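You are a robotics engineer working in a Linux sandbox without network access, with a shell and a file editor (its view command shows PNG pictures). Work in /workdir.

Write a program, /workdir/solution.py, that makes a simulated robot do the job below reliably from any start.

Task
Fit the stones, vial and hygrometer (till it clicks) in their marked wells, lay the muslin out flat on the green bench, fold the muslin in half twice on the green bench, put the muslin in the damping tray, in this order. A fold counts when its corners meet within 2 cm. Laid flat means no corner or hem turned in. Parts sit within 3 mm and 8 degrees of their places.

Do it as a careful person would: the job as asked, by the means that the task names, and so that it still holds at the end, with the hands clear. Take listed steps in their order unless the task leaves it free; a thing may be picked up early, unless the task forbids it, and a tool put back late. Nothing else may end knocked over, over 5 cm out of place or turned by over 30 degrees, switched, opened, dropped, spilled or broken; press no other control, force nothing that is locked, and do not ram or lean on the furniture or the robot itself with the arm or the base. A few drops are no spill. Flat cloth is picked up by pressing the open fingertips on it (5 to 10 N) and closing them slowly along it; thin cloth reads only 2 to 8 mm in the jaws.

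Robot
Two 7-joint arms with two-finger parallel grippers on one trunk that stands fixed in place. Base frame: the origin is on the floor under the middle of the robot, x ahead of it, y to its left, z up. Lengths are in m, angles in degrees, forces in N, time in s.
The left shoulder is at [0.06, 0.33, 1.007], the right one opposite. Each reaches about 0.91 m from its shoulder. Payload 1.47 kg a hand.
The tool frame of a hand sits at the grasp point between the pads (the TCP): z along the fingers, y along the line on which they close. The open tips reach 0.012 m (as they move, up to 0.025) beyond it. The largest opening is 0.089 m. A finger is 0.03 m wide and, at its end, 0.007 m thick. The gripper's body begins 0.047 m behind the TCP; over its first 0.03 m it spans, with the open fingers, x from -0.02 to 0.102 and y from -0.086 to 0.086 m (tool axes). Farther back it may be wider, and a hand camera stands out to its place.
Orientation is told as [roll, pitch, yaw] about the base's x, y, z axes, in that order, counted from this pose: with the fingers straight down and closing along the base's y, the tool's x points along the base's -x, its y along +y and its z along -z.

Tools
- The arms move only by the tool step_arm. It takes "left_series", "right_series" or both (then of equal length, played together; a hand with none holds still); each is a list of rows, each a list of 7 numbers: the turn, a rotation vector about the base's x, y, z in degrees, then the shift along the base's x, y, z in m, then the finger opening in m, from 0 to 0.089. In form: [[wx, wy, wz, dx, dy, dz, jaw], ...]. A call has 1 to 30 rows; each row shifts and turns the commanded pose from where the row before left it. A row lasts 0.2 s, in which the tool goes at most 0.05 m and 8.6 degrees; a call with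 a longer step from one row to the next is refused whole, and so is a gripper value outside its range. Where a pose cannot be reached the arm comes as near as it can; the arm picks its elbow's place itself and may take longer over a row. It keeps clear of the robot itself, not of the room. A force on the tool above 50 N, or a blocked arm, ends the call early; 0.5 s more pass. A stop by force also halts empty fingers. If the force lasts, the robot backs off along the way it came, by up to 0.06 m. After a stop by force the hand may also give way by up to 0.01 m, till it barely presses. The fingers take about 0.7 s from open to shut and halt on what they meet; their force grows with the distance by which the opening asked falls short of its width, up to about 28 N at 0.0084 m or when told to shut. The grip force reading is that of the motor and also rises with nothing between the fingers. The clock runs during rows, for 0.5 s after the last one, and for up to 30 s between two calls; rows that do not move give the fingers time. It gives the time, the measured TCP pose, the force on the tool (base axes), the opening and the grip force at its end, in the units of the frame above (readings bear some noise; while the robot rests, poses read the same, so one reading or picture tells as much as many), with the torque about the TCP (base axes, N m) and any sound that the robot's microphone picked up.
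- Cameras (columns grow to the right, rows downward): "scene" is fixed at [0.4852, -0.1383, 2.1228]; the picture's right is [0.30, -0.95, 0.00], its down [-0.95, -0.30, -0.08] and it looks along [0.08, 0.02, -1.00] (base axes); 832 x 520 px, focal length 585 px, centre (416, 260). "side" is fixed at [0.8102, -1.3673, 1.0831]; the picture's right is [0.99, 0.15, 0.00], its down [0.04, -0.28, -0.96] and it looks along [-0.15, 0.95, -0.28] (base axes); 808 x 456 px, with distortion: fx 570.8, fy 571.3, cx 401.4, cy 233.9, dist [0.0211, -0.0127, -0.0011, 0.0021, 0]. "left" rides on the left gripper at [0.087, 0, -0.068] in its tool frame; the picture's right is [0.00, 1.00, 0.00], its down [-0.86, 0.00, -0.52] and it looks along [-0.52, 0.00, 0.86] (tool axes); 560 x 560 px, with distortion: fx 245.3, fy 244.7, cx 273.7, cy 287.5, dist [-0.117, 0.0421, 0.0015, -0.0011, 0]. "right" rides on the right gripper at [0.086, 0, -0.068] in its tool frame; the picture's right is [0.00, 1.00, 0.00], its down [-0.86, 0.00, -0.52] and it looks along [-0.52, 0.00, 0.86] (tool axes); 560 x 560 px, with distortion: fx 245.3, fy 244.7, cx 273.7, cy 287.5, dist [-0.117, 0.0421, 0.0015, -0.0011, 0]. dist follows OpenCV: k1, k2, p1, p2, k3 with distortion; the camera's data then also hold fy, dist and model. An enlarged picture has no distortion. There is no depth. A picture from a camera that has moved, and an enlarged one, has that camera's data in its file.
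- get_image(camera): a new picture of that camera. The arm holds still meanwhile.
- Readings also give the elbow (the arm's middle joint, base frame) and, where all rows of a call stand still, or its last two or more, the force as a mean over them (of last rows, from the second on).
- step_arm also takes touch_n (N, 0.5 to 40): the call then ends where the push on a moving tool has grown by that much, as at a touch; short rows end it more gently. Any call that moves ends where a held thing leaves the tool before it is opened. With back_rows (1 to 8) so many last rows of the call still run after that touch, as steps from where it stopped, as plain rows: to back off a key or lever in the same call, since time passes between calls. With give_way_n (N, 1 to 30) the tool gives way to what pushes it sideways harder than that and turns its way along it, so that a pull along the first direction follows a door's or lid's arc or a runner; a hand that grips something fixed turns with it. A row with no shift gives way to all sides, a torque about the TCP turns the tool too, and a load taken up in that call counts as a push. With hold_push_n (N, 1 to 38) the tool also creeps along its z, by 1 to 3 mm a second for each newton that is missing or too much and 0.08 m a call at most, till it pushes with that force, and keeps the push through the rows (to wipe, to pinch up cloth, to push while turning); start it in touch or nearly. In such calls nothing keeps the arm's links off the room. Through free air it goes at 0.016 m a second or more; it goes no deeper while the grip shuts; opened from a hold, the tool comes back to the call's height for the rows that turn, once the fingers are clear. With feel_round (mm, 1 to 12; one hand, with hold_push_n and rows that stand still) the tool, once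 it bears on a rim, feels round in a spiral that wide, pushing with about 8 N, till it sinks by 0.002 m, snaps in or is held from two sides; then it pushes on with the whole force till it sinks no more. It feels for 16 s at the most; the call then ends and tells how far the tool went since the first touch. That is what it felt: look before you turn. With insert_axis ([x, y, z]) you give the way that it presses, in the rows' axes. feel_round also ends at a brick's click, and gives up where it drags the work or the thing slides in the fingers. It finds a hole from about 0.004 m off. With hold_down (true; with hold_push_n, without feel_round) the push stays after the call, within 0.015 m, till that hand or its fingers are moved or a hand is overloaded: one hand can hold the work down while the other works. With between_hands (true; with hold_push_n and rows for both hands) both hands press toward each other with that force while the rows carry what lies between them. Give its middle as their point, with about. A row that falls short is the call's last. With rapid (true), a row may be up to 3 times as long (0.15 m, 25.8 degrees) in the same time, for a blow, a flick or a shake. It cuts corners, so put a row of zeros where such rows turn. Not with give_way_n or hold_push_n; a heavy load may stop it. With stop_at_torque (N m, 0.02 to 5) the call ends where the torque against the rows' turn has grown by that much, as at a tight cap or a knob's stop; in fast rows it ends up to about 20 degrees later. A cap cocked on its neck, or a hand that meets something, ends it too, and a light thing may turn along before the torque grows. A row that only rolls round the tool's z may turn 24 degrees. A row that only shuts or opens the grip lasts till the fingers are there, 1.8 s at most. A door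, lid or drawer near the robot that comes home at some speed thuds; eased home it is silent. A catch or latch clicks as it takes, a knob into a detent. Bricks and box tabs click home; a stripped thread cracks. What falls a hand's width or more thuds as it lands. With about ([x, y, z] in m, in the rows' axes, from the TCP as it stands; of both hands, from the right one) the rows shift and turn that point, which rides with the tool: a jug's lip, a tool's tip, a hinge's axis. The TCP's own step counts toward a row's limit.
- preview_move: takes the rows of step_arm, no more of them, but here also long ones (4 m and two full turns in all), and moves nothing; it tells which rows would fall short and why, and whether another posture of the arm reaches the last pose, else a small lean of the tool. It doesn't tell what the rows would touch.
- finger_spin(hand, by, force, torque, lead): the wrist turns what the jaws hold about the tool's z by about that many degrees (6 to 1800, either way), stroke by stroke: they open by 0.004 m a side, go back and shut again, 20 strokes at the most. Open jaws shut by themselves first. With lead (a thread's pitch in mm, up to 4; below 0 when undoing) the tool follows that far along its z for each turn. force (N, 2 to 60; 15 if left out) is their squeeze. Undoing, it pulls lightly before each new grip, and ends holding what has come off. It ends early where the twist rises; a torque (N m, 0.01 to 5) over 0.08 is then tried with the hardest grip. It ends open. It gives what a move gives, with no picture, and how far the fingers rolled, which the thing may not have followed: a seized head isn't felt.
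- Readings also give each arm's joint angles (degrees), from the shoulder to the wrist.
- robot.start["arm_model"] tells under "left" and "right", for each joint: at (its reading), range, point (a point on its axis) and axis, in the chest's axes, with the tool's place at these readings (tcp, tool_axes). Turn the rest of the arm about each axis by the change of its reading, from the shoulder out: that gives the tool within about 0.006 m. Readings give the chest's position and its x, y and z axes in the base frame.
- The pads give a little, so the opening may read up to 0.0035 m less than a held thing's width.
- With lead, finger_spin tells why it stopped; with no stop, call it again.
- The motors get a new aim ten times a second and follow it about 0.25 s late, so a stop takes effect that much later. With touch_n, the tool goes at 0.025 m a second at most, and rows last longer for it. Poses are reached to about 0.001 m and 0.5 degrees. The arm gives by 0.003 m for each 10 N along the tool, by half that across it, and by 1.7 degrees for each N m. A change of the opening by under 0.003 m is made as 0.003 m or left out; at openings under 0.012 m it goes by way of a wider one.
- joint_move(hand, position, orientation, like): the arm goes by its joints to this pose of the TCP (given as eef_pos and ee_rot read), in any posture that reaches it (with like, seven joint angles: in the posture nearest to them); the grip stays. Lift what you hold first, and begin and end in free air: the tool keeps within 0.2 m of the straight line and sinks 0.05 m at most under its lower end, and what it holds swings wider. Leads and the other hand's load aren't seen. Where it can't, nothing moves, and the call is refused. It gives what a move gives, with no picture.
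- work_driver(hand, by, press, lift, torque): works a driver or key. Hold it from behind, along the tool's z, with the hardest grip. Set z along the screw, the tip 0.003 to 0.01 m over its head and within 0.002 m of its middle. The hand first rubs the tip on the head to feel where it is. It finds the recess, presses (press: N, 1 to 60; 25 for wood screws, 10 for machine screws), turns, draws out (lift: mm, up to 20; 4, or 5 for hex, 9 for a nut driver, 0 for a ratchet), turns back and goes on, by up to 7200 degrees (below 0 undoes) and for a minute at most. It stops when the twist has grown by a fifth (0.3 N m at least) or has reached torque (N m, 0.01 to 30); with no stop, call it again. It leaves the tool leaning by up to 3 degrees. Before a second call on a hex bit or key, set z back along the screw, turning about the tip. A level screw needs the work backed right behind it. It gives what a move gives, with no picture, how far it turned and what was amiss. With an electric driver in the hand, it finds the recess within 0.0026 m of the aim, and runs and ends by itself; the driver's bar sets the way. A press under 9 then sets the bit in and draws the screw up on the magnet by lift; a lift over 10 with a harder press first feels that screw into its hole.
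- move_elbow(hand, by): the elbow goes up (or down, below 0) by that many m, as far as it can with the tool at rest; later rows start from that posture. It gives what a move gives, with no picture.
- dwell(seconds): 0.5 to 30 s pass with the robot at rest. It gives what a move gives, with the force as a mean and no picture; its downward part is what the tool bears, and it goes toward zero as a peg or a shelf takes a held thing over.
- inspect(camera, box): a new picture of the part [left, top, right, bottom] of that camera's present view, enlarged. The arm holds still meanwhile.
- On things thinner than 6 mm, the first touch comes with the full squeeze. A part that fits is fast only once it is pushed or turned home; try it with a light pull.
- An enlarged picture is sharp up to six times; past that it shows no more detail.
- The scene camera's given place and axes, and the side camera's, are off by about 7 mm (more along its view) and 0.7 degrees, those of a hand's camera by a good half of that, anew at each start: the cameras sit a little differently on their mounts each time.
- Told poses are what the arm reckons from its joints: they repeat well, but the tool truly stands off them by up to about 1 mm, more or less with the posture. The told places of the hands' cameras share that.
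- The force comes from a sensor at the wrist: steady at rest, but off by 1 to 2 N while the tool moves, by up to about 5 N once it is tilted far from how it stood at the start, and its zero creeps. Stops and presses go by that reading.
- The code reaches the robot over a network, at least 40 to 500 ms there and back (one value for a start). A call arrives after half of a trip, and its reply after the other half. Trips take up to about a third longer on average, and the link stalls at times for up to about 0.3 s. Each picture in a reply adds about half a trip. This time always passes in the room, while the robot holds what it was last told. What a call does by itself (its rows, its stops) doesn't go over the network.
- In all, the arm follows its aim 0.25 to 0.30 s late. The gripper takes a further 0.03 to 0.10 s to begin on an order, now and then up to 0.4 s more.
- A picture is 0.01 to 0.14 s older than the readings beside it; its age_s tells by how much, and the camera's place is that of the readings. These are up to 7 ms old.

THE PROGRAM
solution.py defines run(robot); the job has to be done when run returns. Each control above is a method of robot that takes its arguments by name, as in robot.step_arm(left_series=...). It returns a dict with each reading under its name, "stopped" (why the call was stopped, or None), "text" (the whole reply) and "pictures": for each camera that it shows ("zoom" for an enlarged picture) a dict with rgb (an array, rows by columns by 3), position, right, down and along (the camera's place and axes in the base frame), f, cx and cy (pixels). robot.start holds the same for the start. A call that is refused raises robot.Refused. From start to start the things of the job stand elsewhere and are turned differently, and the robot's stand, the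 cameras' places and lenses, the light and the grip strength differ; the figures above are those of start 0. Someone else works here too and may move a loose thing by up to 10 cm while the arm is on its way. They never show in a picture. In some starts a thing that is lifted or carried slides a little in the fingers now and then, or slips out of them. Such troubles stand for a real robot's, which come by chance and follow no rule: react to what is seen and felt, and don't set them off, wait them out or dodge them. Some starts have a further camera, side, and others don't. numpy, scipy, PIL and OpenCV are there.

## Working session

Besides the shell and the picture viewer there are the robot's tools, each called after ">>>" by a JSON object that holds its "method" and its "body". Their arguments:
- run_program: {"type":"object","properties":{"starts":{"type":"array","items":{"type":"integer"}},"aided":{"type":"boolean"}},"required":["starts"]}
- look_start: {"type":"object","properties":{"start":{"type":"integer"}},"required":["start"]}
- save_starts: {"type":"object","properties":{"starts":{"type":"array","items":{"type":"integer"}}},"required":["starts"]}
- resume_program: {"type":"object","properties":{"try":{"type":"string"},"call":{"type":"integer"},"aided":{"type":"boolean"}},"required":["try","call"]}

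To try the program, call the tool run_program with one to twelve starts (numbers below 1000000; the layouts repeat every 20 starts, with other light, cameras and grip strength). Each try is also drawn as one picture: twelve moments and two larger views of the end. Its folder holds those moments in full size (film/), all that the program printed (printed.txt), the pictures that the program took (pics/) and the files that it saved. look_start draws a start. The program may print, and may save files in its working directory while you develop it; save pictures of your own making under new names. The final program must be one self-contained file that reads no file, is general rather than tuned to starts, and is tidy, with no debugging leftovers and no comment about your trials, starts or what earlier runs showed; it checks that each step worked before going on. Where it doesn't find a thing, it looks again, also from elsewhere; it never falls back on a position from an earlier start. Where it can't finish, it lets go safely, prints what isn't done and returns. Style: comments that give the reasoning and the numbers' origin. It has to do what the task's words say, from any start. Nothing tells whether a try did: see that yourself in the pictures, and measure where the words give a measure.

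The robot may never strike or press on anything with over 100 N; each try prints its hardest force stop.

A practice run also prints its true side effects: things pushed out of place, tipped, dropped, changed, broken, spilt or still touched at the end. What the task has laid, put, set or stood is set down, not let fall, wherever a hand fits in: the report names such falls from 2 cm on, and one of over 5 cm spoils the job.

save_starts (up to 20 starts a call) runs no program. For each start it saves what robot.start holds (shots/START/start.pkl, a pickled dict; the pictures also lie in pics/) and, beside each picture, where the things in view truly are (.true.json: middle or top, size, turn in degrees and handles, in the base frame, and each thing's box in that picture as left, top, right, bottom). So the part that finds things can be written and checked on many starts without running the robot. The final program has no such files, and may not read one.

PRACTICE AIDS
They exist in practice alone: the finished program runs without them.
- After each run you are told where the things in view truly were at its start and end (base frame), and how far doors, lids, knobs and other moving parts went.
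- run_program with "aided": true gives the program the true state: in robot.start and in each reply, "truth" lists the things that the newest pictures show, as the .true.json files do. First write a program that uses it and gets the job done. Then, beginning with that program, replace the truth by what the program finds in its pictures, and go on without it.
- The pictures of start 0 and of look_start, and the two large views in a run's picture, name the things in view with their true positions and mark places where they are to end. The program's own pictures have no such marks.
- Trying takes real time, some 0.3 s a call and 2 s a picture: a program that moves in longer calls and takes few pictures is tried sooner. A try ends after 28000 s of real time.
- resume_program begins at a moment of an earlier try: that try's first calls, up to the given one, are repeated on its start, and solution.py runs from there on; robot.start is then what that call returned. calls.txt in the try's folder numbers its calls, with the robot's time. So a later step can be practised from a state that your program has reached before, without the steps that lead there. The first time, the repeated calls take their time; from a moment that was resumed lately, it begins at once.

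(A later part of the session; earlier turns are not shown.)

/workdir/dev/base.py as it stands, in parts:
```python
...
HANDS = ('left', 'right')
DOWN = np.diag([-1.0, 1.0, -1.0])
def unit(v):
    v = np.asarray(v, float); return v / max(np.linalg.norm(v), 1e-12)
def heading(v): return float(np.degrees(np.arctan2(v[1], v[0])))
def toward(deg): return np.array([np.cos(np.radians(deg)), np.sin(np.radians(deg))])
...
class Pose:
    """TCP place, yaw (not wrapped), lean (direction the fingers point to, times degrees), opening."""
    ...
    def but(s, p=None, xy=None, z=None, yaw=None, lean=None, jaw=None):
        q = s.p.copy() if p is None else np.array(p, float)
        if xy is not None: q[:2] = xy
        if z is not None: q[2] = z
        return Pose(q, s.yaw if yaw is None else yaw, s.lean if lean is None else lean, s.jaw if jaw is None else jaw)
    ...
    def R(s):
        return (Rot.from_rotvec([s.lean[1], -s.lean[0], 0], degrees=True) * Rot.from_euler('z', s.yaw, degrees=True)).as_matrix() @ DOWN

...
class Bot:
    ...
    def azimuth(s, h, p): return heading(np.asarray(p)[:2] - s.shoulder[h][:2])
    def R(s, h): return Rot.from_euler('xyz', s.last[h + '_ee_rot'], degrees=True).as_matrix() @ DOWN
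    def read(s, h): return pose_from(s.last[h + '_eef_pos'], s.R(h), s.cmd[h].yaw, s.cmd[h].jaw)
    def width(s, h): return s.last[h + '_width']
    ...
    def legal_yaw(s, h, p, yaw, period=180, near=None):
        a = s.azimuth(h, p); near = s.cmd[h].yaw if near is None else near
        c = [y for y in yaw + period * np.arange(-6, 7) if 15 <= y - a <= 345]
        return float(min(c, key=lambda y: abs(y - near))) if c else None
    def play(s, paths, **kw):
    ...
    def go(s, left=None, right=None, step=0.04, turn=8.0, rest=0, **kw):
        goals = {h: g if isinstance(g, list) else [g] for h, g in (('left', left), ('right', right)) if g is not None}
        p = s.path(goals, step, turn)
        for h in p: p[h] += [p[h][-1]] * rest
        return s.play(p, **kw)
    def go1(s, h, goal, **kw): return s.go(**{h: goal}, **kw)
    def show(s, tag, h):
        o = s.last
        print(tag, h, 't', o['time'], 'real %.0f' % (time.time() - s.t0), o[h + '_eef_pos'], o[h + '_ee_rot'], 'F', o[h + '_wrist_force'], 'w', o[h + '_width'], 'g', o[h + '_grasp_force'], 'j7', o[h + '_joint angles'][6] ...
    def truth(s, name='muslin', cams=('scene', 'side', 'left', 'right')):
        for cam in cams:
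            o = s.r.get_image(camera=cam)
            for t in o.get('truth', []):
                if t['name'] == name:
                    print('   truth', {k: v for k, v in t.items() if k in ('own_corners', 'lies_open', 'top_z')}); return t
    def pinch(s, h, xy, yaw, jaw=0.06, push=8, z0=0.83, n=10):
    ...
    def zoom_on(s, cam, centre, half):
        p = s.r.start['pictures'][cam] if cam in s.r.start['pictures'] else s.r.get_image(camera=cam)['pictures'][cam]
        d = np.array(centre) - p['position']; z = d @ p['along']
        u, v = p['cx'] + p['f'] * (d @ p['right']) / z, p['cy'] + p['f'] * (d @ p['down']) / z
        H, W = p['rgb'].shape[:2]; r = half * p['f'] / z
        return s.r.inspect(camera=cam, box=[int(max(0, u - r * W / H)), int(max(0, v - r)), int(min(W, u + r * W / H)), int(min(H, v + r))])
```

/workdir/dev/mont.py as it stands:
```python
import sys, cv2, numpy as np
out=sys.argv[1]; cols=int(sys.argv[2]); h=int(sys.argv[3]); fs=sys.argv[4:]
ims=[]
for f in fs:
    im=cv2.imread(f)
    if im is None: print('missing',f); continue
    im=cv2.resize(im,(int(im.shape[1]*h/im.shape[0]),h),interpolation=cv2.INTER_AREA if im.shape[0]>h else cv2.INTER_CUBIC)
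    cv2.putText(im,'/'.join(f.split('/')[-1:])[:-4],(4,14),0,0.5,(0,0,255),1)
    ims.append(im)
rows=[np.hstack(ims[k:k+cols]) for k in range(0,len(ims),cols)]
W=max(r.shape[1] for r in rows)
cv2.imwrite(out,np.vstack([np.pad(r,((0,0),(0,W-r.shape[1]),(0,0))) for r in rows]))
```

```bash
cd /workdir; ls -la --time-style=full-iso runs/
```

```text
total 44
drwxr-xr-x 11 agent agent 4096 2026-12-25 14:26:51.149420679 +0000 .
drwxr-xr-x  8 agent agent 4096 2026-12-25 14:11:41.361387427 +0000 ..
drwxr-xr-x  4 agent agent 4096 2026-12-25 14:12:36.821389454 +0000 002_start0
drwxr-xr-x  4 agent agent 4096 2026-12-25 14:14:54.109394471 +0000 003_start0
drwxr-xr-x  4 agent agent 4096 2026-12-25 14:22:37.113411394 +0000 004_start0
drwxr-xr-x  4 agent agent 4096 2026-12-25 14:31:55.857431815 +0000 005_start1
drwxr-xr-x  4 agent agent 4096 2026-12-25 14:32:03.977432112 +0000 005_start10
drwxr-xr-x  4 agent agent 4096 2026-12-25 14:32:08.489432277 +0000 005_start11
drwxr-xr-x  4 agent agent 4096 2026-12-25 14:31:31.225430915 +0000 005_start15
drwxr-xr-x  4 agent agent 4096 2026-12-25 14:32:46.929433682 +0000 005_start7
drwxr-xr-x  4 agent agent 4096 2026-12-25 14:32:14.689432504 +0000 005_start8
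```

```bash
cd /workdir; fs=""; for s in 1 7 10 11 15; do z=(runs/005_start$s/pics/*zoom.png); fs="$fs ${z[2]} ${z[3]} ${z[5]}"; done; python3 dev/mont.py v/a.png 3 330 $fs
```

```text
(no output)
```

View /workdir/v/a.png

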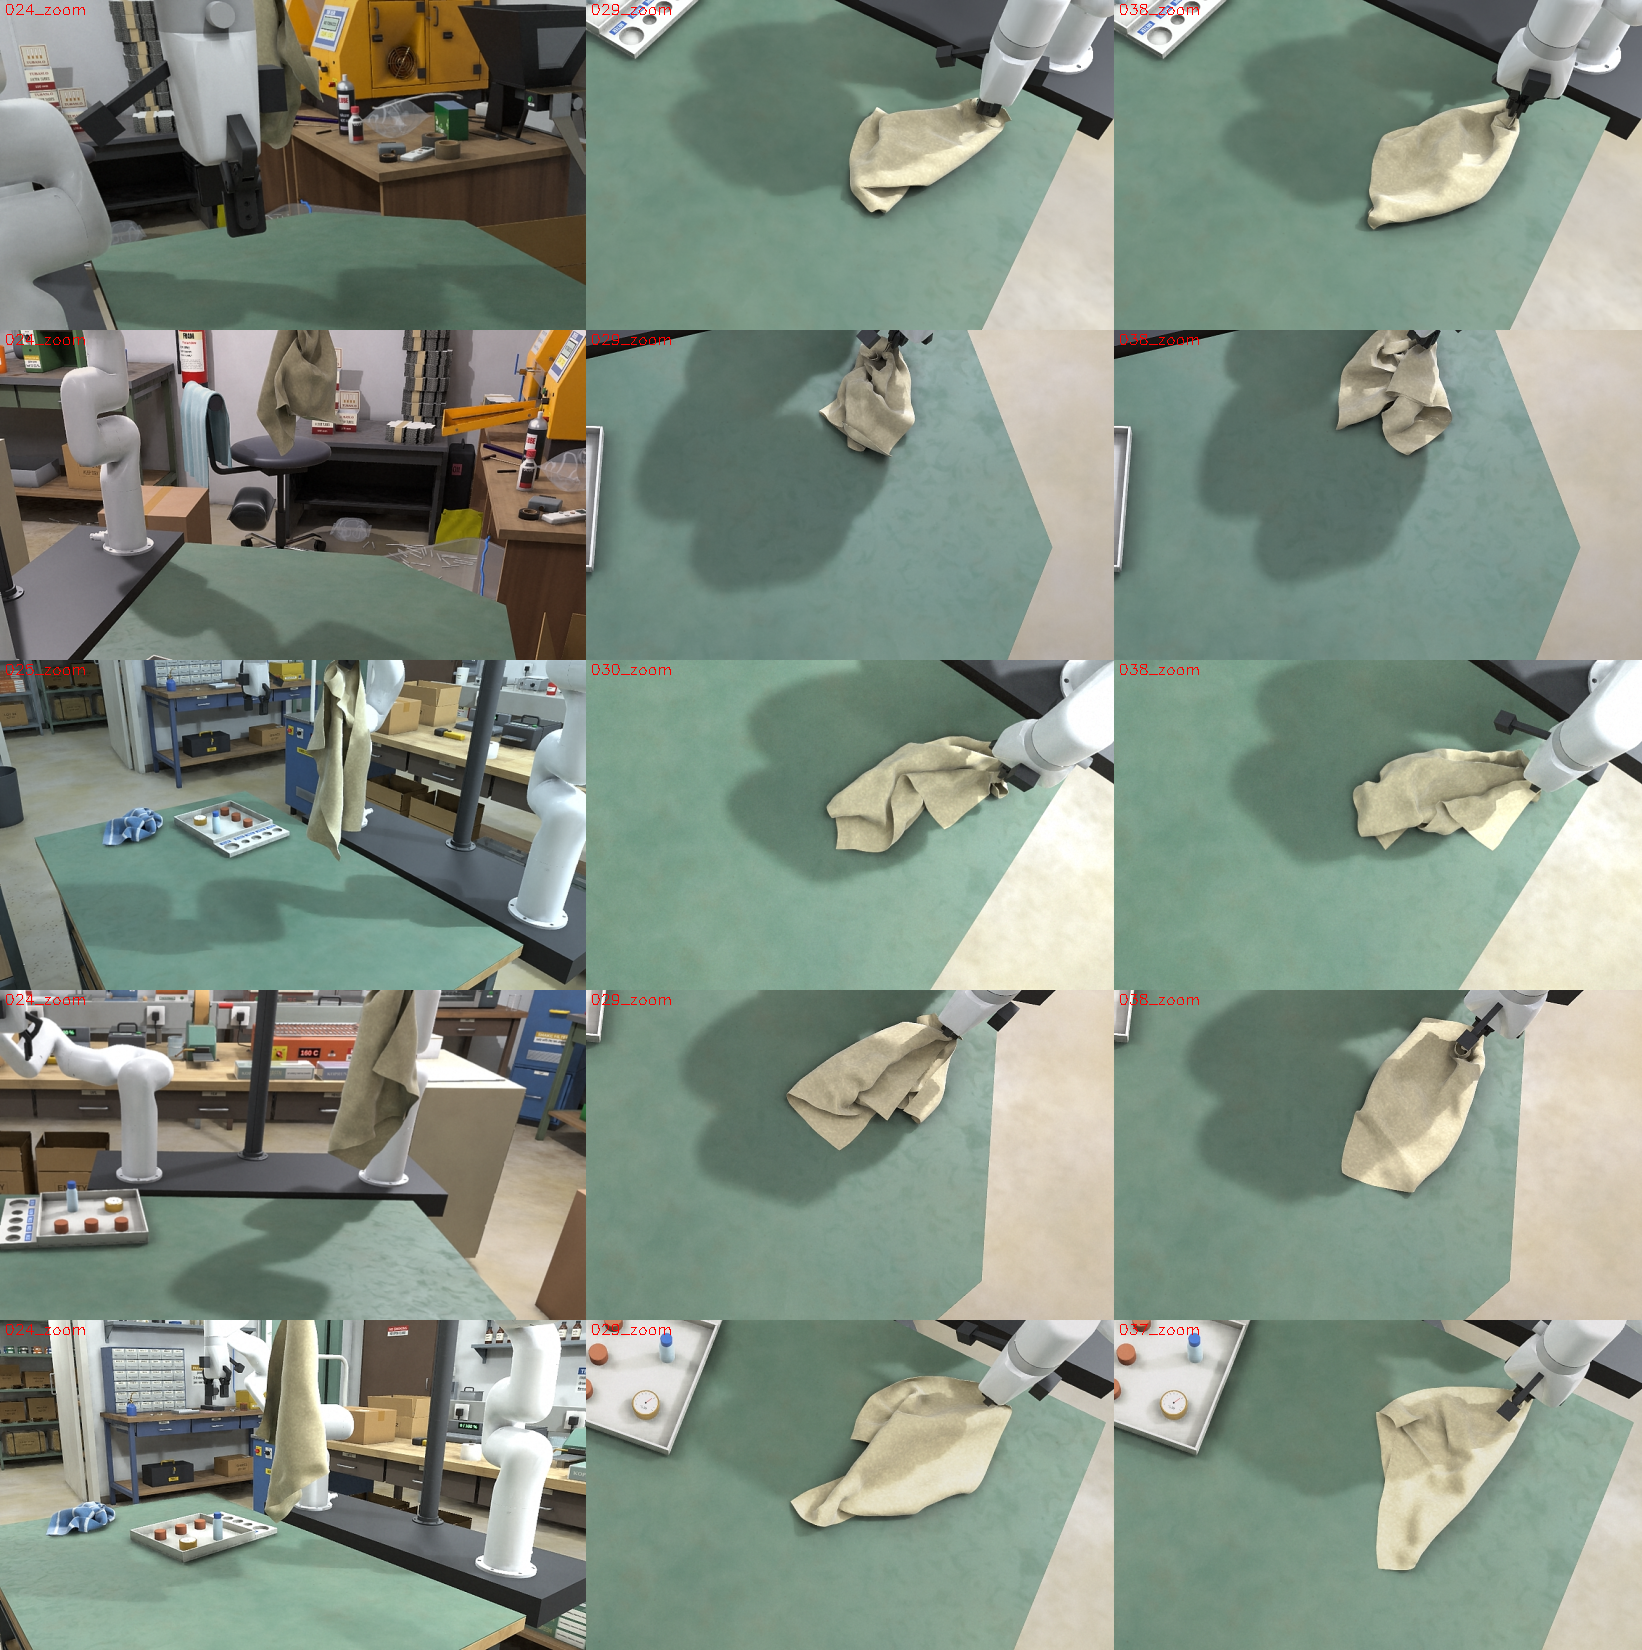

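```bash
cd /workdir; python3 - <<'EOF'
import pickle, numpy as np, cv2
from scipy.spatial.transform import Rotation as Rot
D=np.diag([-1.,1,-1])
tiles=[]
for i in range(20):
    d=pickle.load(open(f'shots/{i}/start.pkl','rb'))
    for h in('left','right'):
        p=d['pictures'][h]; R=Rot.from_euler('xyz',d[h+'_ee_rot'],degrees=True).as_matrix()@D
        if i<5: print(i,h,(R.T@(p['position']-d[h+'_eef_pos'])).round(4),(R.T@p['along']).round(3),(R.T@p['right']).round(3),p['f'],p['fy'],p['cx'],p['cy'],p['dist'][:2],d[h+'_width'])
        if i<6: tiles.append(cv2.resize(p['rgb'][290:420,110:440,::-1],None,fx=1.6,fy=1.6,interpolation=cv2.INTER_CUBIC))
cv2.imwrite('v/a.png',np.vstack([np.hstack(tiles[k:k+3]) for k in range(0,12,3)]))
EOF
```

```text
0 left [ 0.0868  0.0011 -0.0678] [-0.517  0.001  0.856] [ 0.     1.    -0.001] 245.3 244.7 273.7 287.5 [-0.117   0.0421] 0.0888
0 right [ 0.0874 -0.0002 -0.0672] [-0.517  0.     0.856] [-0.  1. -0.] 245.3 244.7 273.7 287.5 [-0.117   0.0421] 0.0888
1 left [ 0.0866 -0.0005 -0.0682] [-0.516 -0.     0.857] [0.    1.    0.001] 245.3 244.7 273.7 287.5 [-0.117   0.0421] 0.0888
1 right [ 0.0861  0.0005 -0.0674] [-0.515 -0.001  0.857] [-0.     1.     0.001] 245.3 244.7 273.7 287.5 [-0.117   0.0421] 0.0888
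2 left [ 0.0875  0.0005 -0.068 ] [-0.516  0.001  0.856] [-0.001  1.    -0.002] 245.3 244.7 273.7 287.5 [-0.117   0.0421] 0.0888
2 right [ 0.0867 -0.0009 -0.0669] [-0.517 -0.001  0.856] [-0.002  1.    -0.   ] 245.3 244.7 273.7 287.5 [-0.117   0.0421] 0.0888
3 left [ 0.0869  0.0005 -0.0678] [-0.517 -0.     0.856] [-0.  1.  0.] 245.3 244.7 273.7 287.5 [-0.117   0.0421] 0.0887
3 right [ 0.087  -0.0005 -0.0676] [-0.517  0.     0.856] [0. 1. 0.] 245.3 244.7 273.7 287.5 [-0.117   0.0421] 0.0887
4 left [ 0.0856  0.0001 -0.0677] [-0.518 -0.001  0.855] [0.    1.    0.001] 245.3 244.7 273.7 287.5 [-0.117   0.0421] 0.0888
4 right [ 0.0869  0.0009 -0.0672] [-0.518 -0.001  0.855] [-0.     1.     0.001] 245.3 244.7 273.7 287.5 [-0.117   0.0421] 0.0888
```

View /workdir/v/a.png

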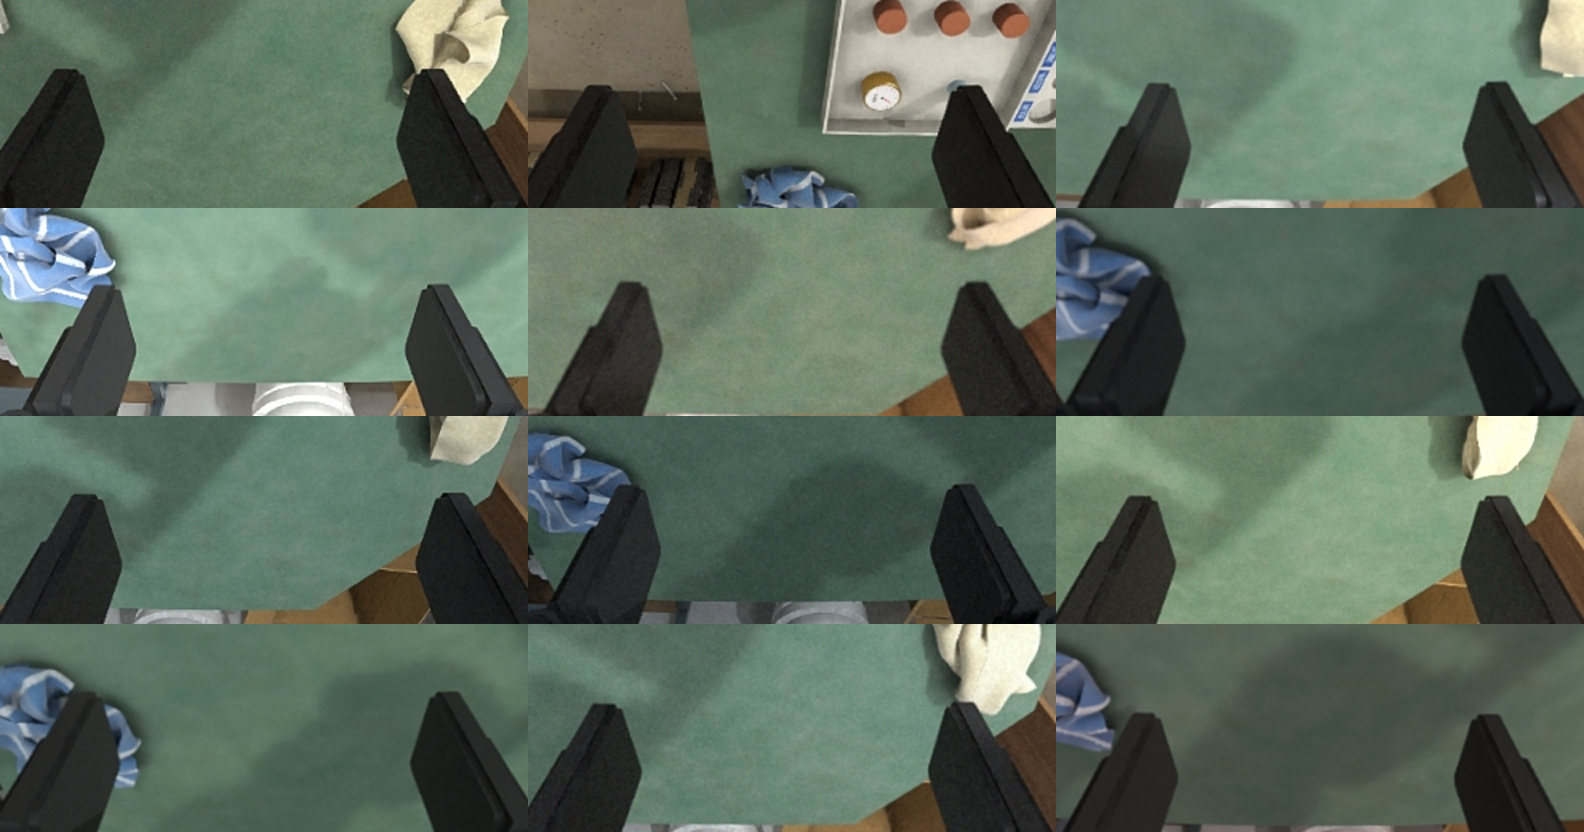

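```bash
cd /workdir; cat > dev/cam.py <<'EOF'
from scipy import ndimage, optimize

BENCH_Z = 0.73
class View:
    def __init__(s, pic, shift=(0, 0, 0)):
        s.rgb = pic['rgb']; s.at = np.array(pic['position'], float) + shift
        s.axes = np.array([pic['right'], pic['down'], pic['along']], float)
        s.f = np.array([pic['f'], pic.get('fy') or pic['f']]); s.c = np.array([pic['cx'], pic['cy']])
        s.dist = np.zeros(5) if pic.get('dist') is None else np.array(pic['dist'], float)
    def pixel(s, points):
        c = (np.asarray(points, float) - s.at) @ s.axes.T
        x, y = np.moveaxis(c[..., :2] / np.maximum(c[..., 2:], 1e-4), -1, 0)
        k1, k2, p1, p2, k3 = s.dist; r = x * x + y * y
        g = 1 + r * (k1 + r * (k2 + r * k3))
        uv = np.stack([x * g + 2 * p1 * x * y + p2 * (r + 2 * x * x), y * g + p1 * (r + 2 * y * y) + 2 * p2 * x * y], -1)
        return uv * s.f + s.c + PIX
    def ray(s, pixels):
        n = ((np.asarray(pixels, float) - PIX - s.c) / s.f).reshape(-1, 1, 2)
        n = cv2.undistortPointsIter(n, np.eye(3), s.dist, None, None, (cv2.TERM_CRITERIA_COUNT, 30, 0)).reshape(-1, 2)
        return (np.c_[n, np.ones(len(n))] @ s.axes).reshape(np.shape(pixels)[:-1] + (3,))
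    def hit(s, pixels, z):
        d = s.ray(pixels); return s.at + d * ((z - s.at[2]) / d[..., 2])[..., None]
PIX = -0.5
def sample(image, uv):
    return ndimage.map_coordinates(image, [uv[..., 1], uv[..., 0]], order=1, mode='nearest')

def finger_shift(pic, p, R, width, hx=0.015, tip=0.012):
    view = View(pic)
    grey = ndimage.gaussian_filter(view.rgb[..., 1].astype(float), 1.0)
    pts, nrm = [], []
    for side in (-1, 1):
        y = side * width / 2
        line = np.array([[hx, y + side * 0.006, tip], [hx, y, tip], [-hx, y, tip], [-hx, y, tip - 0.02]]) @ R.T + p
        for a, b, n in zip(line, line[1:], (6, 10, 10)):
            d = unit(view.pixel(b) - view.pixel(a))
            for t in np.linspace(0.2, 0.8, n):
                pts.append(a + t * (b - a)); nrm.append(side * np.array([-d[1], d[0]]))
    pts, nrm = np.array(pts), np.array(nrm)
    def cost(t):
        uv = view.pixel(pts - (np.asarray(t) @ R.T)[..., None, :])
        a, b = sample(grey, uv + nrm), sample(grey, uv - nrm)
        return -np.mean(np.clip((a - b) / (sample(grey, uv + 3 * nrm) + sample(grey, uv - 3 * nrm) + 10), -0.3, 0.3), -1)
    g = np.arange(-0.009, 0.0091, 0.001)
    grid = np.stack(np.meshgrid(g, g, g), -1).reshape(-1, 3)
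    t0 = grid[np.argmin(cost(grid))]
    r = optimize.minimize(cost, t0, method='Nelder-Mead', options=dict(initial_simplex=np.vstack([t0, t0 + 0.0005 * np.eye(3)]), xatol=2e-5))
    return r.x, -r.fun, view.pixel(pts - r.x @ R.T)
EOF
cat > dev/t1.py <<'EOF'
exec(open('dev/base.py').read()); exec(open('dev/cam.py').read())
import pickle
tiles=[];T=[]
for i in range(20):
    d=pickle.load(open(f'shots/{i}/start.pkl','rb'))
    for h in('left','right'):
        p=d['pictures'][h]; R=Rot.from_euler('xyz',d[h+'_ee_rot'],degrees=True).as_matrix()@DOWN
        t,sc,uv=finger_shift(p,np.array(d[h+'_eef_pos']),R,d[h+'_width'])
        T.append([*t*1000,sc])
        im=cv2.resize(p['rgb'][...,::-1],None,fx=4,fy=4,interpolation=cv2.INTER_CUBIC)
        for u in uv: cv2.circle(im,tuple(int(x) for x in (u+.5)*4),2,(0,0,255),-1)
        if i<4: tiles.append(np.hstack([im[1280:1700,500:780],im[1280:1700,1400:1680]]))
T=np.array(T); print(T.round(2).tolist()); print(np.median(T,0),T.std(0))
cv2.imwrite('v/a.png',np.vstack([np.hstack(tiles[k:k+3]) for k in range(0,6,3)]))
EOF
python3 dev/t1.py
```

```text
[[-2.78, 2.28, 2.88, 0.28], [0.89, 0.86, 4.61, 0.18], [6.41, -2.59, -1.26, 0.24], [6.59, -3.35, -4.38, 0.25], [1.45, -4.5, -0.5, 0.25], [1.45, -0.79, -3.4, 0.24], [-1.65, -2.68, 4.91, 0.26], [3.67, -1.5, -4.9, 0.24], [2.65, -0.26, 2.54, 0.27], [-2.51, -2.0, 1.69, 0.22], [1.25, 2.4, 3.16, 0.25], [7.11, 0.61, 0.95, 0.25], [0.53, 3.43, 1.29, 0.26], [4.87, -0.65, -0.57, 0.22], [4.56, 3.31, 5.08, 0.23], [-2.4, -1.3, -0.13, 0.25], [5.77, -0.62, -4.03, 0.26], [-2.76, 3.17, 6.2, 0.24], [-0.2, 0.58, 4.65, 0.25], [5.4, 2.51, -4.5, 0.23], [1.96, 0.59, -2.64, 0.25], [0.82, -1.99, -1.75, 0.25], [-1.69, 0.64, 7.9, 0.23], [-3.7, -1.74, -1.95, 0.21], [-2.84, -3.99, 1.14, 0.26], [4.62, -2.01, -6.37, 0.2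], [4.06, -5.24, -0.94, 0.26], [-0.73, 1.6, 1.74, 0.25], [1.42, 0.18, 0.88, 0.24], [-6.04, 2.4, 6.58, 0.25], [-5.79, -2.18, 4.84, 0.28], [6.57, -0.25, -5.7, 0.28], [1.32, 1.75, -5.28, 0.24], [1.15, -2.74, -7.35, 0.24], [-6.93, -2.99, 5.86, 0.26], [-2.75, 4.56, -0.34, 0.24], [-2.0, -1.21, 5.69, 0.23], [5.33, -3.91, 0.28, 0.25], [-2.58, 3.53, 9.62, 0.27], [-1.71, 2.05, 6.92, 0.23]]
[ 1.01880327 -0.4402831   0.91331492  0.24671986] [3.73885849 2.47317834 4.2958385  0.01990308]
```

View /workdir/v/a.png

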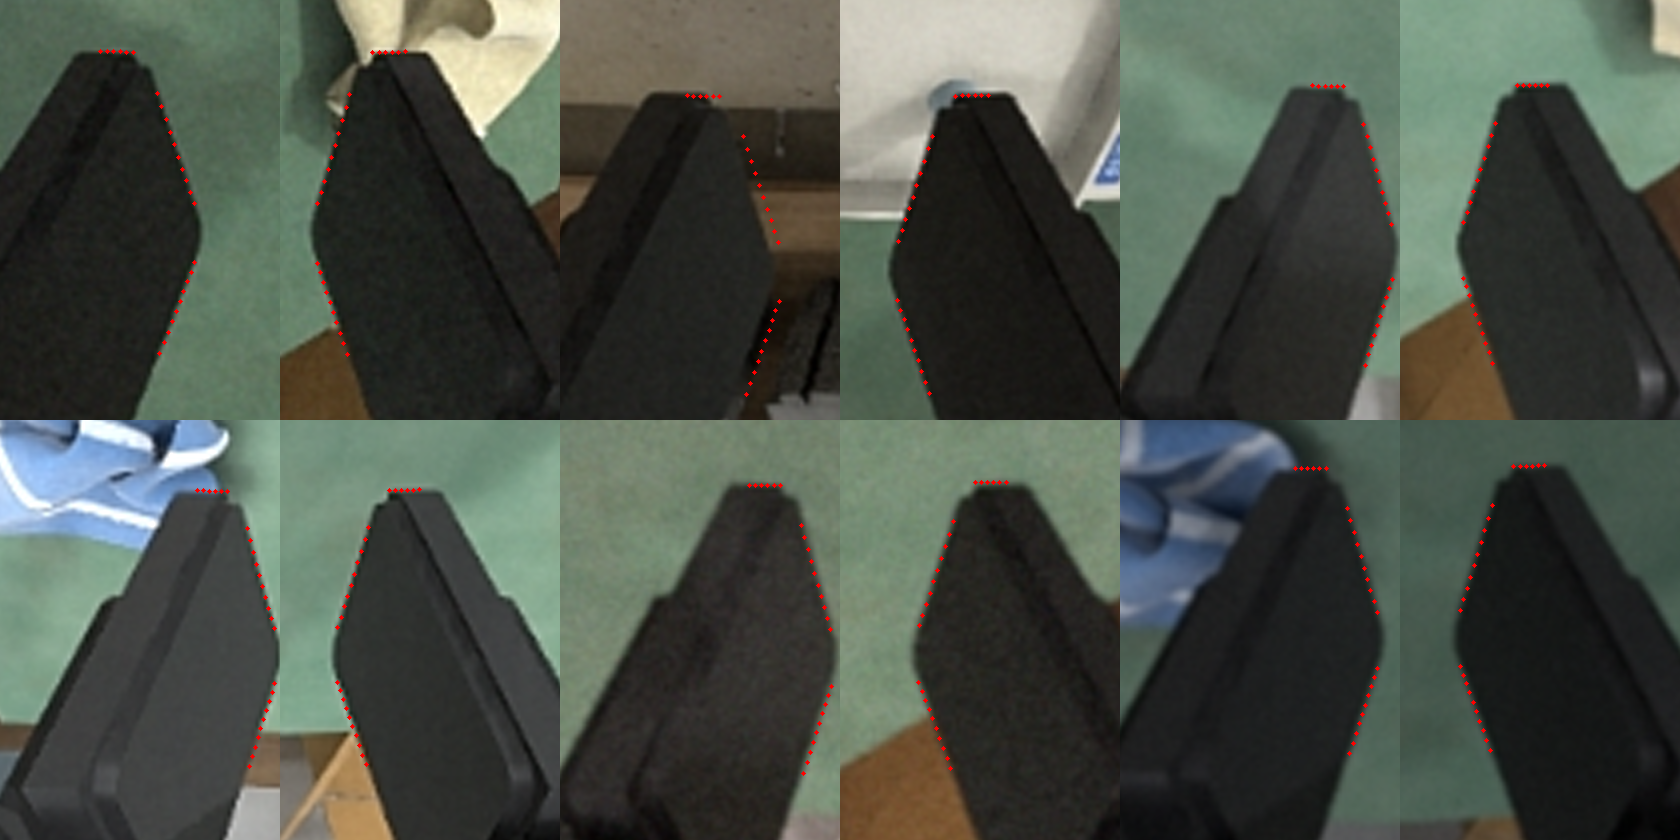

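```bash
cd /workdir; cat > dev/t2.py <<'EOF'
exec(open('dev/base.py').read()); exec(open('dev/cam.py').read())
import pickle,json,glob
for i in range(20):
    d=pickle.load(open(f'shots/{i}/start.pkl','rb'))
    T={}
    for f in glob.glob(f'shots/{i}/pics/*.true.json'):
        for t in json.load(open(f))['things']: T.setdefault(t['name'],t)
    s=f'{i:2d}'
    for cam in ('scene','left'):
        v=View(d['pictures'][cam]); im=cv2.GaussianBlur(v.rgb.astype(np.float32),(0,0),1.0)
        L=np.log(im+4); rg=L[...,0]-L[...,1]; bg=L[...,2]-L[...,1]
        g=np.stack(np.meshgrid(np.linspace(.6,.8,20),np.linspace(-.15,.05,20),[.73]),-1).reshape(-1,3)
        m=np.array(T['muslin']['centre'])+np.stack(np.meshgrid(np.linspace(-.04,.04,9),np.linspace(-.015,.015,5),[.02]),-1).reshape(-1,3)
        for n,p in(('bench',g),('cloth',m)):
            uv=v.pixel(p); a=sample(rg,uv); b=sample(bg,uv)
            s+=f' | {cam[0]} {n} rg {np.median(a):5.2f} ({np.percentile(a,90)-np.percentile(a,10):4.2f}) bg {np.median(b):5.2f}'
    print(s)
EOF
python3 dev/t2.py
```

```text
 0 | s bench rg -0.21 (0.04) bg -0.20 | s cloth rg  0.06 (0.01) bg -0.24 | l bench rg -0.23 (0.05) bg -0.19 | l cloth rg  0.04 (0.04) bg -0.19
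 1 | s bench rg -0.22 (0.04) bg -0.12 | s cloth rg  0.03 (0.02) bg -0.16 | l bench rg -0.22 (0.05) bg -0.15 | l cloth rg  0.05 (0.05) bg -0.18
 2 | s bench rg -0.19 (0.21) bg -0.12 | s cloth rg  0.06 (0.01) bg -0.15 | l bench rg -0.14 (0.06) bg -0.18 | l cloth rg  0.11 (0.04) bg -0.20
 3 | s bench rg -0.27 (0.03) bg -0.09 | s cloth rg -0.00 (0.00) bg -0.14 | l bench rg -0.26 (0.05) bg -0.12 | l cloth rg  0.03 (0.01) bg -0.12
 4 | s bench rg -0.19 (0.03) bg -0.18 | s cloth rg  0.06 (0.01) bg -0.21 | l bench rg -0.20 (0.04) bg -0.21 | l cloth rg  0.00 (0.00) bg -0.10
 5 | s bench rg -0.21 (0.23) bg -0.13 | s cloth rg  0.05 (0.00) bg -0.17 | l bench rg -0.23 (0.06) bg -0.13 | l cloth rg -0.00 (0.02) bg -0.09
 6 | s bench rg -0.21 (0.05) bg -0.15 | s cloth rg  0.01 (0.04) bg -0.16 | l bench rg -0.21 (0.23) bg -0.17 | l cloth rg  0.04 (0.02) bg -0.18
 7 | s bench rg -0.21 (0.03) bg -0.08 | s cloth rg  0.04 (0.01) bg -0.13 | l bench rg -0.19 (0.06) bg -0.13 | l cloth rg  0.06 (0.03) bg -0.14
 8 | s bench rg -0.20 (0.04) bg -0.14 | s cloth rg  0.06 (0.04) bg -0.17 | l bench rg -0.18 (0.05) bg -0.16 | l cloth rg  0.08 (0.01) bg -0.18
 9 | s bench rg -0.20 (0.03) bg -0.13 | s cloth rg  0.02 (0.03) bg -0.12 | l bench rg -0.21 (0.19) bg -0.14 | l cloth rg  0.00 (0.06) bg -0.09
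10 | s bench rg -0.24 (0.04) bg -0.13 | s cloth rg  0.02 (0.01) bg -0.18 | l bench rg -0.24 (0.04) bg -0.17 | l cloth rg  0.03 (0.01) bg -0.17
11 | s bench rg -0.19 (0.04) bg -0.12 | s cloth rg  0.05 (0.02) bg -0.16 | l bench rg -0.20 (0.04) bg -0.15 | l cloth rg  0.03 (0.03) bg -0.12
12 | s bench rg -0.18 (0.06) bg -0.20 | s cloth rg  0.04 (0.02) bg -0.22 | l bench rg -0.18 (0.05) bg -0.21 | l cloth rg  0.03 (0.06) bg -0.21
13 | s bench rg -0.23 (0.04) bg -0.13 | s cloth rg  0.03 (0.01) bg -0.17 | l bench rg -0.15 (0.23) bg -0.17 | l cloth rg  0.11 (0.06) bg -0.20
14 | s bench rg -0.18 (0.04) bg -0.15 | s cloth rg  0.08 (0.01) bg -0.19 | l bench rg -0.21 (0.05) bg -0.14 | l cloth rg  0.01 (0.02) bg -0.07
15 | s bench rg -0.21 (0.04) bg -0.14 | s cloth rg  0.04 (0.02) bg -0.18 | l bench rg -0.21 (0.22) bg -0.15 | l cloth rg  0.04 (0.03) bg -0.14
16 | s bench rg -0.18 (0.04) bg -0.12 | s cloth rg  0.08 (0.01) bg -0.16 | l bench rg -0.21 (0.23) bg -0.13 | l cloth rg  0.03 (0.02) bg -0.14
17 | s bench rg -0.27 (0.04) bg -0.10 | s cloth rg -0.01 (0.01) bg -0.13 | l bench rg -0.27 (0.06) bg -0.10 | l cloth rg  0.01 (0.02) bg -0.11
18 | s bench rg -0.17 (0.04) bg -0.14 | s cloth rg  0.09 (0.01) bg -0.19 | l bench rg -0.28 (0.04) bg -0.09 | l cloth rg -0.03 (0.02) bg -0.10
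19 | s bench rg -0.19 (0.04) bg -0.13 | s cloth rg  0.06 (0.01) bg -0.18 | l bench rg -0.18 (0.21) bg -0.14 | l cloth rg  0.06 (0.06) bg -0.16
```

```bash
cd /workdir; cat > dev/log.py <<'EOF'
import pickle, builtins
_LOG = open('log.txt', 'w')
def print(*a, **k):
    builtins.print(*a, file=_LOG, flush=True)
def keep(name, obj):
    pickle.dump(obj, open(name + '.pkl', 'wb'))
EOF
cat > dev/cloth1.py <<'EOF'
def slack(b, h, q):
    z = q.R[:, 2]; d = q.p - b.shoulder[h]
    out = unit([d[0], d[1], 0]); u = unit(out - z * (out @ z))
    return 0.649 - np.linalg.norm(d - 0.247 * z - 0.076 * u)
def leaned(b, h, q, most=45, way=None, spare=0.02):
    way = unit(q.p[:2] - b.shoulder[h][:2]) if way is None else np.asarray(way, float)
    for a in np.arange(0, most + 0.1, 2.5):
        r = q.but(lean=q.lean + a * way)
        if slack(b, h, r) >= spare: return r
    return None

class Plan:
    def __init__(s, centre, half, res=0.001):
        s.res = res; s.o = np.asarray(centre, float)[:2] - half; s.n = int(round(2 * half / res))
    def xy(s, uv): return s.o + np.asarray(uv, float) * s.res
    def uv(s, xy): return (np.asarray(xy, float) - s.o) / s.res
    def of(s, view, z, rows=None):
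        g = np.arange(s.n); p = s.xy(np.stack(np.meshgrid(g, g), -1))
        P = np.dstack([p, np.full((s.n, s.n), z)])
        uv = view.pixel(P).astype(np.float32); H, W = view.rgb.shape[:2]
        ok = (uv[..., 0] > 0) & (uv[..., 0] < W - 1) & (uv[..., 1] > 0) & (uv[..., 1] < (rows or H) - 1) & ((P - view.at) @ view.axes[2] > 0.02)
        return cv2.remap(view.rgb, uv[..., 0], uv[..., 1], cv2.INTER_LINEAR), ok

def tints(rgb, blur=1.2):
    L = np.log(cv2.GaussianBlur(rgb.astype(np.float32), (0, 0), blur) + 4)
    return L[..., 0] - L[..., 1], L[..., 2] - L[..., 1], L[..., 1]
def bench_tint(rg, bg, ok):
    g = ok & (rg < -0.08) & (bg < -0.02) & (rg > -0.4)
    return np.median(rg[g]), np.median(bg[g])

def picture(b, h, box=None):
    o = b.r.get_image(camera=h) if box is None else b.r.inspect(camera=h, box=[int(x) for x in box])
    b.seen = o.get('truth')
    return View(o['pictures'][h if box is None else 'zoom'], b.R(h) @ b.shift[h])
def calibrate(b, h):
    pic = b.r.get_image(camera=h)['pictures'][h]
    b.shift[h], sc, _ = finger_shift(pic, np.array(b.last[h + '_eef_pos']), b.R(h), b.width(h))
    print('shift', h, b.shift[h].round(4), round(sc, 2))
CAM = np.array([0.087, 0, -0.068])
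def aim(b, h, at, target, yaw):
    """camera at `at`, target 19 deg above the picture's middle"""
    want = unit(np.asarray(target, float) - at)
    def miss(l): return Pose(at, yaw, l).R @ [-np.sin(np.radians(12)), 0, np.cos(np.radians(12))] - want
    q = Pose(at, yaw, optimize.least_squares(miss, [0.1, 0.1]).x, 0.089)
    return q.but(p=at - q.R @ CAM)

def cloth_mask(b, plan, view, z, rows=None):
    im, ok = plan.of(view, z, rows)
    rg, bg, L = tints(im); r0, b0 = bench_tint(rg, bg, ok)
    zone = np.zeros(ok.shape, np.uint8); cv2.fillConvexPoly(zone, plan.uv(b.bench).round().astype(np.int32), 1)
    zone = cv2.erode(zone, np.ones((13, 13), np.uint8))
    cv2.fillConvexPoly(zone, plan.uv(b.tray_box).round().astype(np.int32), 0)
    m = (ok & (zone > 0) & (rg > r0 + 0.12) & (L > np.median(L[ok & (zone > 0)]) - 0.9)).astype(np.uint8)
    m = cv2.morphologyEx(m, cv2.MORPH_OPEN, np.ones((3, 3), np.uint8))
    cs, _ = cv2.findContours(m, cv2.RETR_EXTERNAL, cv2.CHAIN_APPROX_NONE)
    c = max(cs, key=cv2.contourArea)
    m[:] = 0; cv2.drawContours(m, [c], -1, 1, -1)
    return im, m, plan.xy(c[:, 0])
def resample(c, step=0.001):
    c = ndimage.gaussian_filter1d(c, 1.2, axis=0, mode='wrap')
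    if np.sum(c[:, 0] * np.roll(c[:, 1], -1) - c[:, 1] * np.roll(c[:, 0], -1)) < 0: c = c[::-1]
    c = np.vstack([c, c[:1]]); s = np.r_[0, np.cumsum(np.linalg.norm(np.diff(c, axis=0), axis=1))]
    t = np.arange(0, s[-1], step)
    return np.c_[np.interp(t, s, c[:, 0]), np.interp(t, s, c[:, 1])]
def cross(a, b): return a[..., 0] * b[..., 1] - a[..., 1] * b[..., 0]
def tips(c):
    n = len(c)
    a, d = c - np.roll(c, 14, 0), np.roll(c, -14, 0) - c
    turn = np.degrees(np.arctan2(cross(a, d), np.sum(a * d, 1)))
    out = []
    for i in np.flatnonzero((turn == ndimage.maximum_filter1d(turn, 41, mode='wrap')) & (turn > 22)):
        dirs, runs, pts = [], [], []
        for sg in (-1, 1):
            seg = c[(i + sg * np.arange(4, 32)) % n]; m = seg.mean(0)
            v = np.linalg.svd(seg - m)[2][0]; v = v * np.sign(v @ (m - c[i]))
            run = 10
            for k in range(20, min(400, n // 2), 10):
                seg = c[(i + sg * np.arange(3, k)) % n]
                if np.abs(cross(seg - seg[0], unit(seg[-1] - seg[0]))).max() > 0.0015 + 0.04 * k * 0.001: break
                run = k
            dirs.append(v); runs.append(run * 0.001); pts.append(m)
        ang = np.degrees(np.arccos(np.clip(dirs[0] @ dirs[1], -1, 1)))
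        t = cross(pts[1] - pts[0], dirs[1]) / (cross(dirs[0], dirs[1]) + 1e-9)
        apex = pts[0] + t * dirs[0]
        blunt = np.linalg.norm(c[(i + np.arange(-8, 9)) % n] - apex, axis=1).min()
        score = np.exp(-((ang - 90) / 18) ** 2) * np.exp(-(max(blunt - 0.002, 0) / 0.003) ** 2) * (0.4 + 0.6 * min(min(runs), 0.08) / 0.08)
        out.append(dict(i=i, p=c[i], into=unit(dirs[0] + dirs[1]), ang=ang, runs=runs, blunt=blunt, score=score, dirs=dirs))
    return out

def look(b, centre, tag):
    h = 'left'
    b.go(right=Pose([0.33, -0.42, 1.05], b.legal_yaw('right', [0.33, -0.42], 90, 360), (0, 0), 0.089), left=b.cmd[h].but(z=max(0.95, b.cmd[h].p[2])))
    out = unit(centre - b.shoulder[h][:2]); side = np.array([-out[1], out[0]]); views = []
    for off in (-0.15 * out + 0.14 * side, -0.15 * out - 0.17 * side, 0.10 * out, -0.02 * out):
        at = np.array([*(centre + off), BENCH_Z + 0.5])
        q = aim(b, h, at, [*centre, BENCH_Z], heading(out) + 180)
        b.go1(h, q, step=0.048)
        views.append(picture(b, h, [100, 10, 450, 360]))
    t = [t for t in b.seen or [] if t['name'] == 'muslin']; t = t[0] if t else None
    plan = Plan(centre, 0.36)
    im, m, c = cloth_mask(b, plan, views[-1], BENCH_Z + 0.002, rows=490)
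    c = resample(c); T = tips(c)
    keep(tag, dict(views=[v.__dict__ for v in views], truth=t, centre=centre, bench=b.bench, tray_box=b.tray_box))
    for k in T:
        u = plan.uv(k['p']).astype(int); cv2.circle(im, tuple(map(int, u)), 6, (255, 0, 0), 1); cv2.putText(im, '%.2f' % k['score'], tuple(map(int, u + 6)), 0, 0.6, (255, 0, 0), 2)
    if t:
        for p in t['own_corners']:
            u = plan.uv(p[:2]).astype(int); cv2.circle(im, tuple(map(int, u)), 3, (0, 0, 255), -1)
        print(tag, 'truth', t['own_corners'], t['lies_open'], t['top_z'])
    b.dbg = (im, plan, tag)
    return c, T, m.sum() * 1e-6
def dbg_save(b, picks=()):
    im, plan, tag = b.dbg
    for k in picks: cv2.circle(im, tuple(map(int, plan.uv(k['p']))), 14, (255, 255, 0), 2)
    cv2.imwrite(tag + '.png', im[..., ::-1])

def grip_pose(b, h, k, near=None, jaw=0.056, inset=0.036):
    xy = k['p'] + (inset - jaw / 2) * k['into']
    return Pose([*xy, 0.755], b.legal_yaw(h, xy, heading(k['into']) + 90, near=near), (0, 0), jaw)
def pinch2(b, G, push=7):
    b.go(**{h: [q.but(z=max(0.9, min(b.cmd[h].p[2], 0.95))), q.but(z=0.765)] for h, q in G.items()}, step=0.048)
    for h, q in G.items():
        b.go1(h, q.but(z=0.745), step=0.004, touch_n=3)
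    P = {h: [b.cmd[h]] * 2 + [b.cmd[h].but(jaw=j) for j in np.linspace(G[h].jaw, 0.014, 7)[1:]] + [b.cmd[h].but(jaw=0)] * 2 for h in G}
    b.play(P, hold_push_n=push)
    for h in G: b.show('pinched', h)
def release(b, hs):
    b.go(**{h: b.cmd[h].but(jaw=0.04) for h in hs})
    b.go(**{h: [b.cmd[h].but(z=0.80), b.cmd[h].but(z=0.90)] for h in hs}, step=0.03)

def one_hand(b, k):
    h = 'left'
    pinch2(b, {h: grip_pose(b, h, k, near=180)})
    q = b.cmd[h]
    top = leaned(b, h, q.but(p=[b.x0 + 0.12, b.yc - 0.14, 1.24]))
    b.go1(h, [q.but(z=0.86), top], rest=2); b.show('up', h)
    b.go1(h, q.but(p=[b.x0 + 0.04, b.yc + 0.2, 0.765]), step=0.035)
    release(b, [h])
def two_hand(b, kl, kr):
    pinch2(b, {'left': grip_pose(b, 'left', kl, near=270), 'right': grip_pose(b, 'right', kr, near=110)})
    span = np.linalg.norm(b.cmd['left'].p - b.cmd['right'].p)
    b.go(**{h: b.cmd[h].but(z=0.85) for h in HANDS})
    def at(x, z, span):
        return {h: leaned(b, h, Pose([x, b.yc + sg * span / 2, z], y, (0, 0), 0), way=(1, 0), most=60) for h, sg, y in (('left', 1, 270), ('right', -1, 90))}
    b.go(**at(b.x0 + 0.2, 1.13, span - 0.01))
    for h in HANDS: b.show('up', h)
    st = b.go(**at(b.x0 + 0.2, 1.13, 0.48), step=0.005, touch_n=2.5); print(st)
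    for h in HANDS: b.show('taut', h)
    span = np.linalg.norm(b.cmd['left'].p - b.cmd['right'].p) - 0.008; print('span', span)
    b.go(**at(b.x0 + 0.36, 1.13, span), rest=2)
    b.zoom_on('scene', [0.6, b.yc, 0.9], 0.3)
    b.go(**at(b.x0 + 0.02, 0.765, span), step=0.035)
    release(b, HANDS)

def setup(b):
    b.shift = {}
    T = {t['name']: t for t in b.r.get_image(camera='scene')['truth']}
    for c in ('left', 'right', 'side'):
        for t in b.r.get_image(camera=c)['truth']: T.setdefault(t['name'], t)
    x, y, _ = T['green bench']['top']
    b.bench = np.array([[x - .39, y - .59], [x + .39, y - .59], [x + .39, y + .36], [x + .16, y + .59], [x - .39, y + .59]])
    tr = T['damping tray']; u = toward(tr['yaw']); v = toward(tr['yaw'] + 90); c = np.array(tr['centre'][:2])
    b.tray_box = np.array([c + i * 0.14 * u + j * 0.185 * v for i, j in ((-1, -1), (1, -1), (1, 1), (-1, 1))])
    b.x0 = max(x - .39 + 0.04, 0.30); b.yc = min((b.tray_box[:, 1].max() + y + .59) / 2, max(0.1, b.tray_box[:, 1].max() + 0.22))
    print('x0', b.x0, 'yc', b.yc)
    return T, c, u, v
EOF
cat dev/log.py dev/base.py dev/cam.py dev/cloth1.py > solution.py; cat >> solution.py <<'EOF'

def run(robot):
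    b = Bot(robot)
    T, c, u, v = setup(b)
    b.go(left=Pose([0.42,0.08,0.86],b.legal_yaw('left',[0.42,0.08],180,360),(0,0),0.089), right=Pose([0.62,-0.2,0.95],b.legal_yaw('right',[0.62,-0.2],180,360),(0,0),0.089))
    for h in HANDS: calibrate(b,h)
    mid=np.array([*(c+0.135*v),0.755]); views=[]
    az=b.azimuth('right',mid)
    for psi,H,off in ((180,0.25,(0,0)),(90,0.18,(0,0)),(30,0.25,(0,0)),(120,0.3,(0.08,0.08)),(210,0.3,(-0.08,-0.08)),(300,0.2,(0,0))):
        b.go1('right',aim(b,'right',mid+[*off,H],mid,az+psi),step=0.048)
        views.append((picture(b,'right').__dict__,picture(b,'right',[110,40,440,370]).__dict__,b.R('right'),b.last['right_eef_pos']))
    keep('tray',dict(views=views,truth=T,shift=b.shift))
    centre=np.array(T['muslin']['centre'][:2])
    for rnd in range(5):
        c,K,area=look(b,centre,f'look{rnd}')
        best=None
        for kl in K:
            for kr in K:
                d=np.linalg.norm(kl['p']-kr['p']); ang=heading(kl['p']-kr['p'])
                if d<0.2 or not 10<ang<150: continue
                if min(slack(b,h,grip_pose(b,h,k)) for h,k in(('left',kl),('right',kr)))<0.005: continue
                s=kl['score']+kr['score']+kl['score']*kr['score']*2*np.exp(-((d-0.33)/0.04)**2)-(d>0.4)+0.3*min(d,0.3)
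                if best is None or s>best[0]: best=(s,kl,kr,d)
        print('round',rnd,'area %.4f'%area,[(k['p'].round(3).tolist(),round(k['ang']),round(k['score'],2)) for k in K], best and best[3])
        if rnd==4: dbg_save(b); break
        if best:
            dbg_save(b,best[1:3]); two_hand(b,best[1],best[2]); centre=np.array([b.x0+0.18,b.yc])
        else:
            k=max(K,key=lambda k:k['score']); dbg_save(b,[k]); one_hand(b,k); centre=np.array([b.x0+0.1,b.yc+0.02])
EOF
```

```text
(no output)
```

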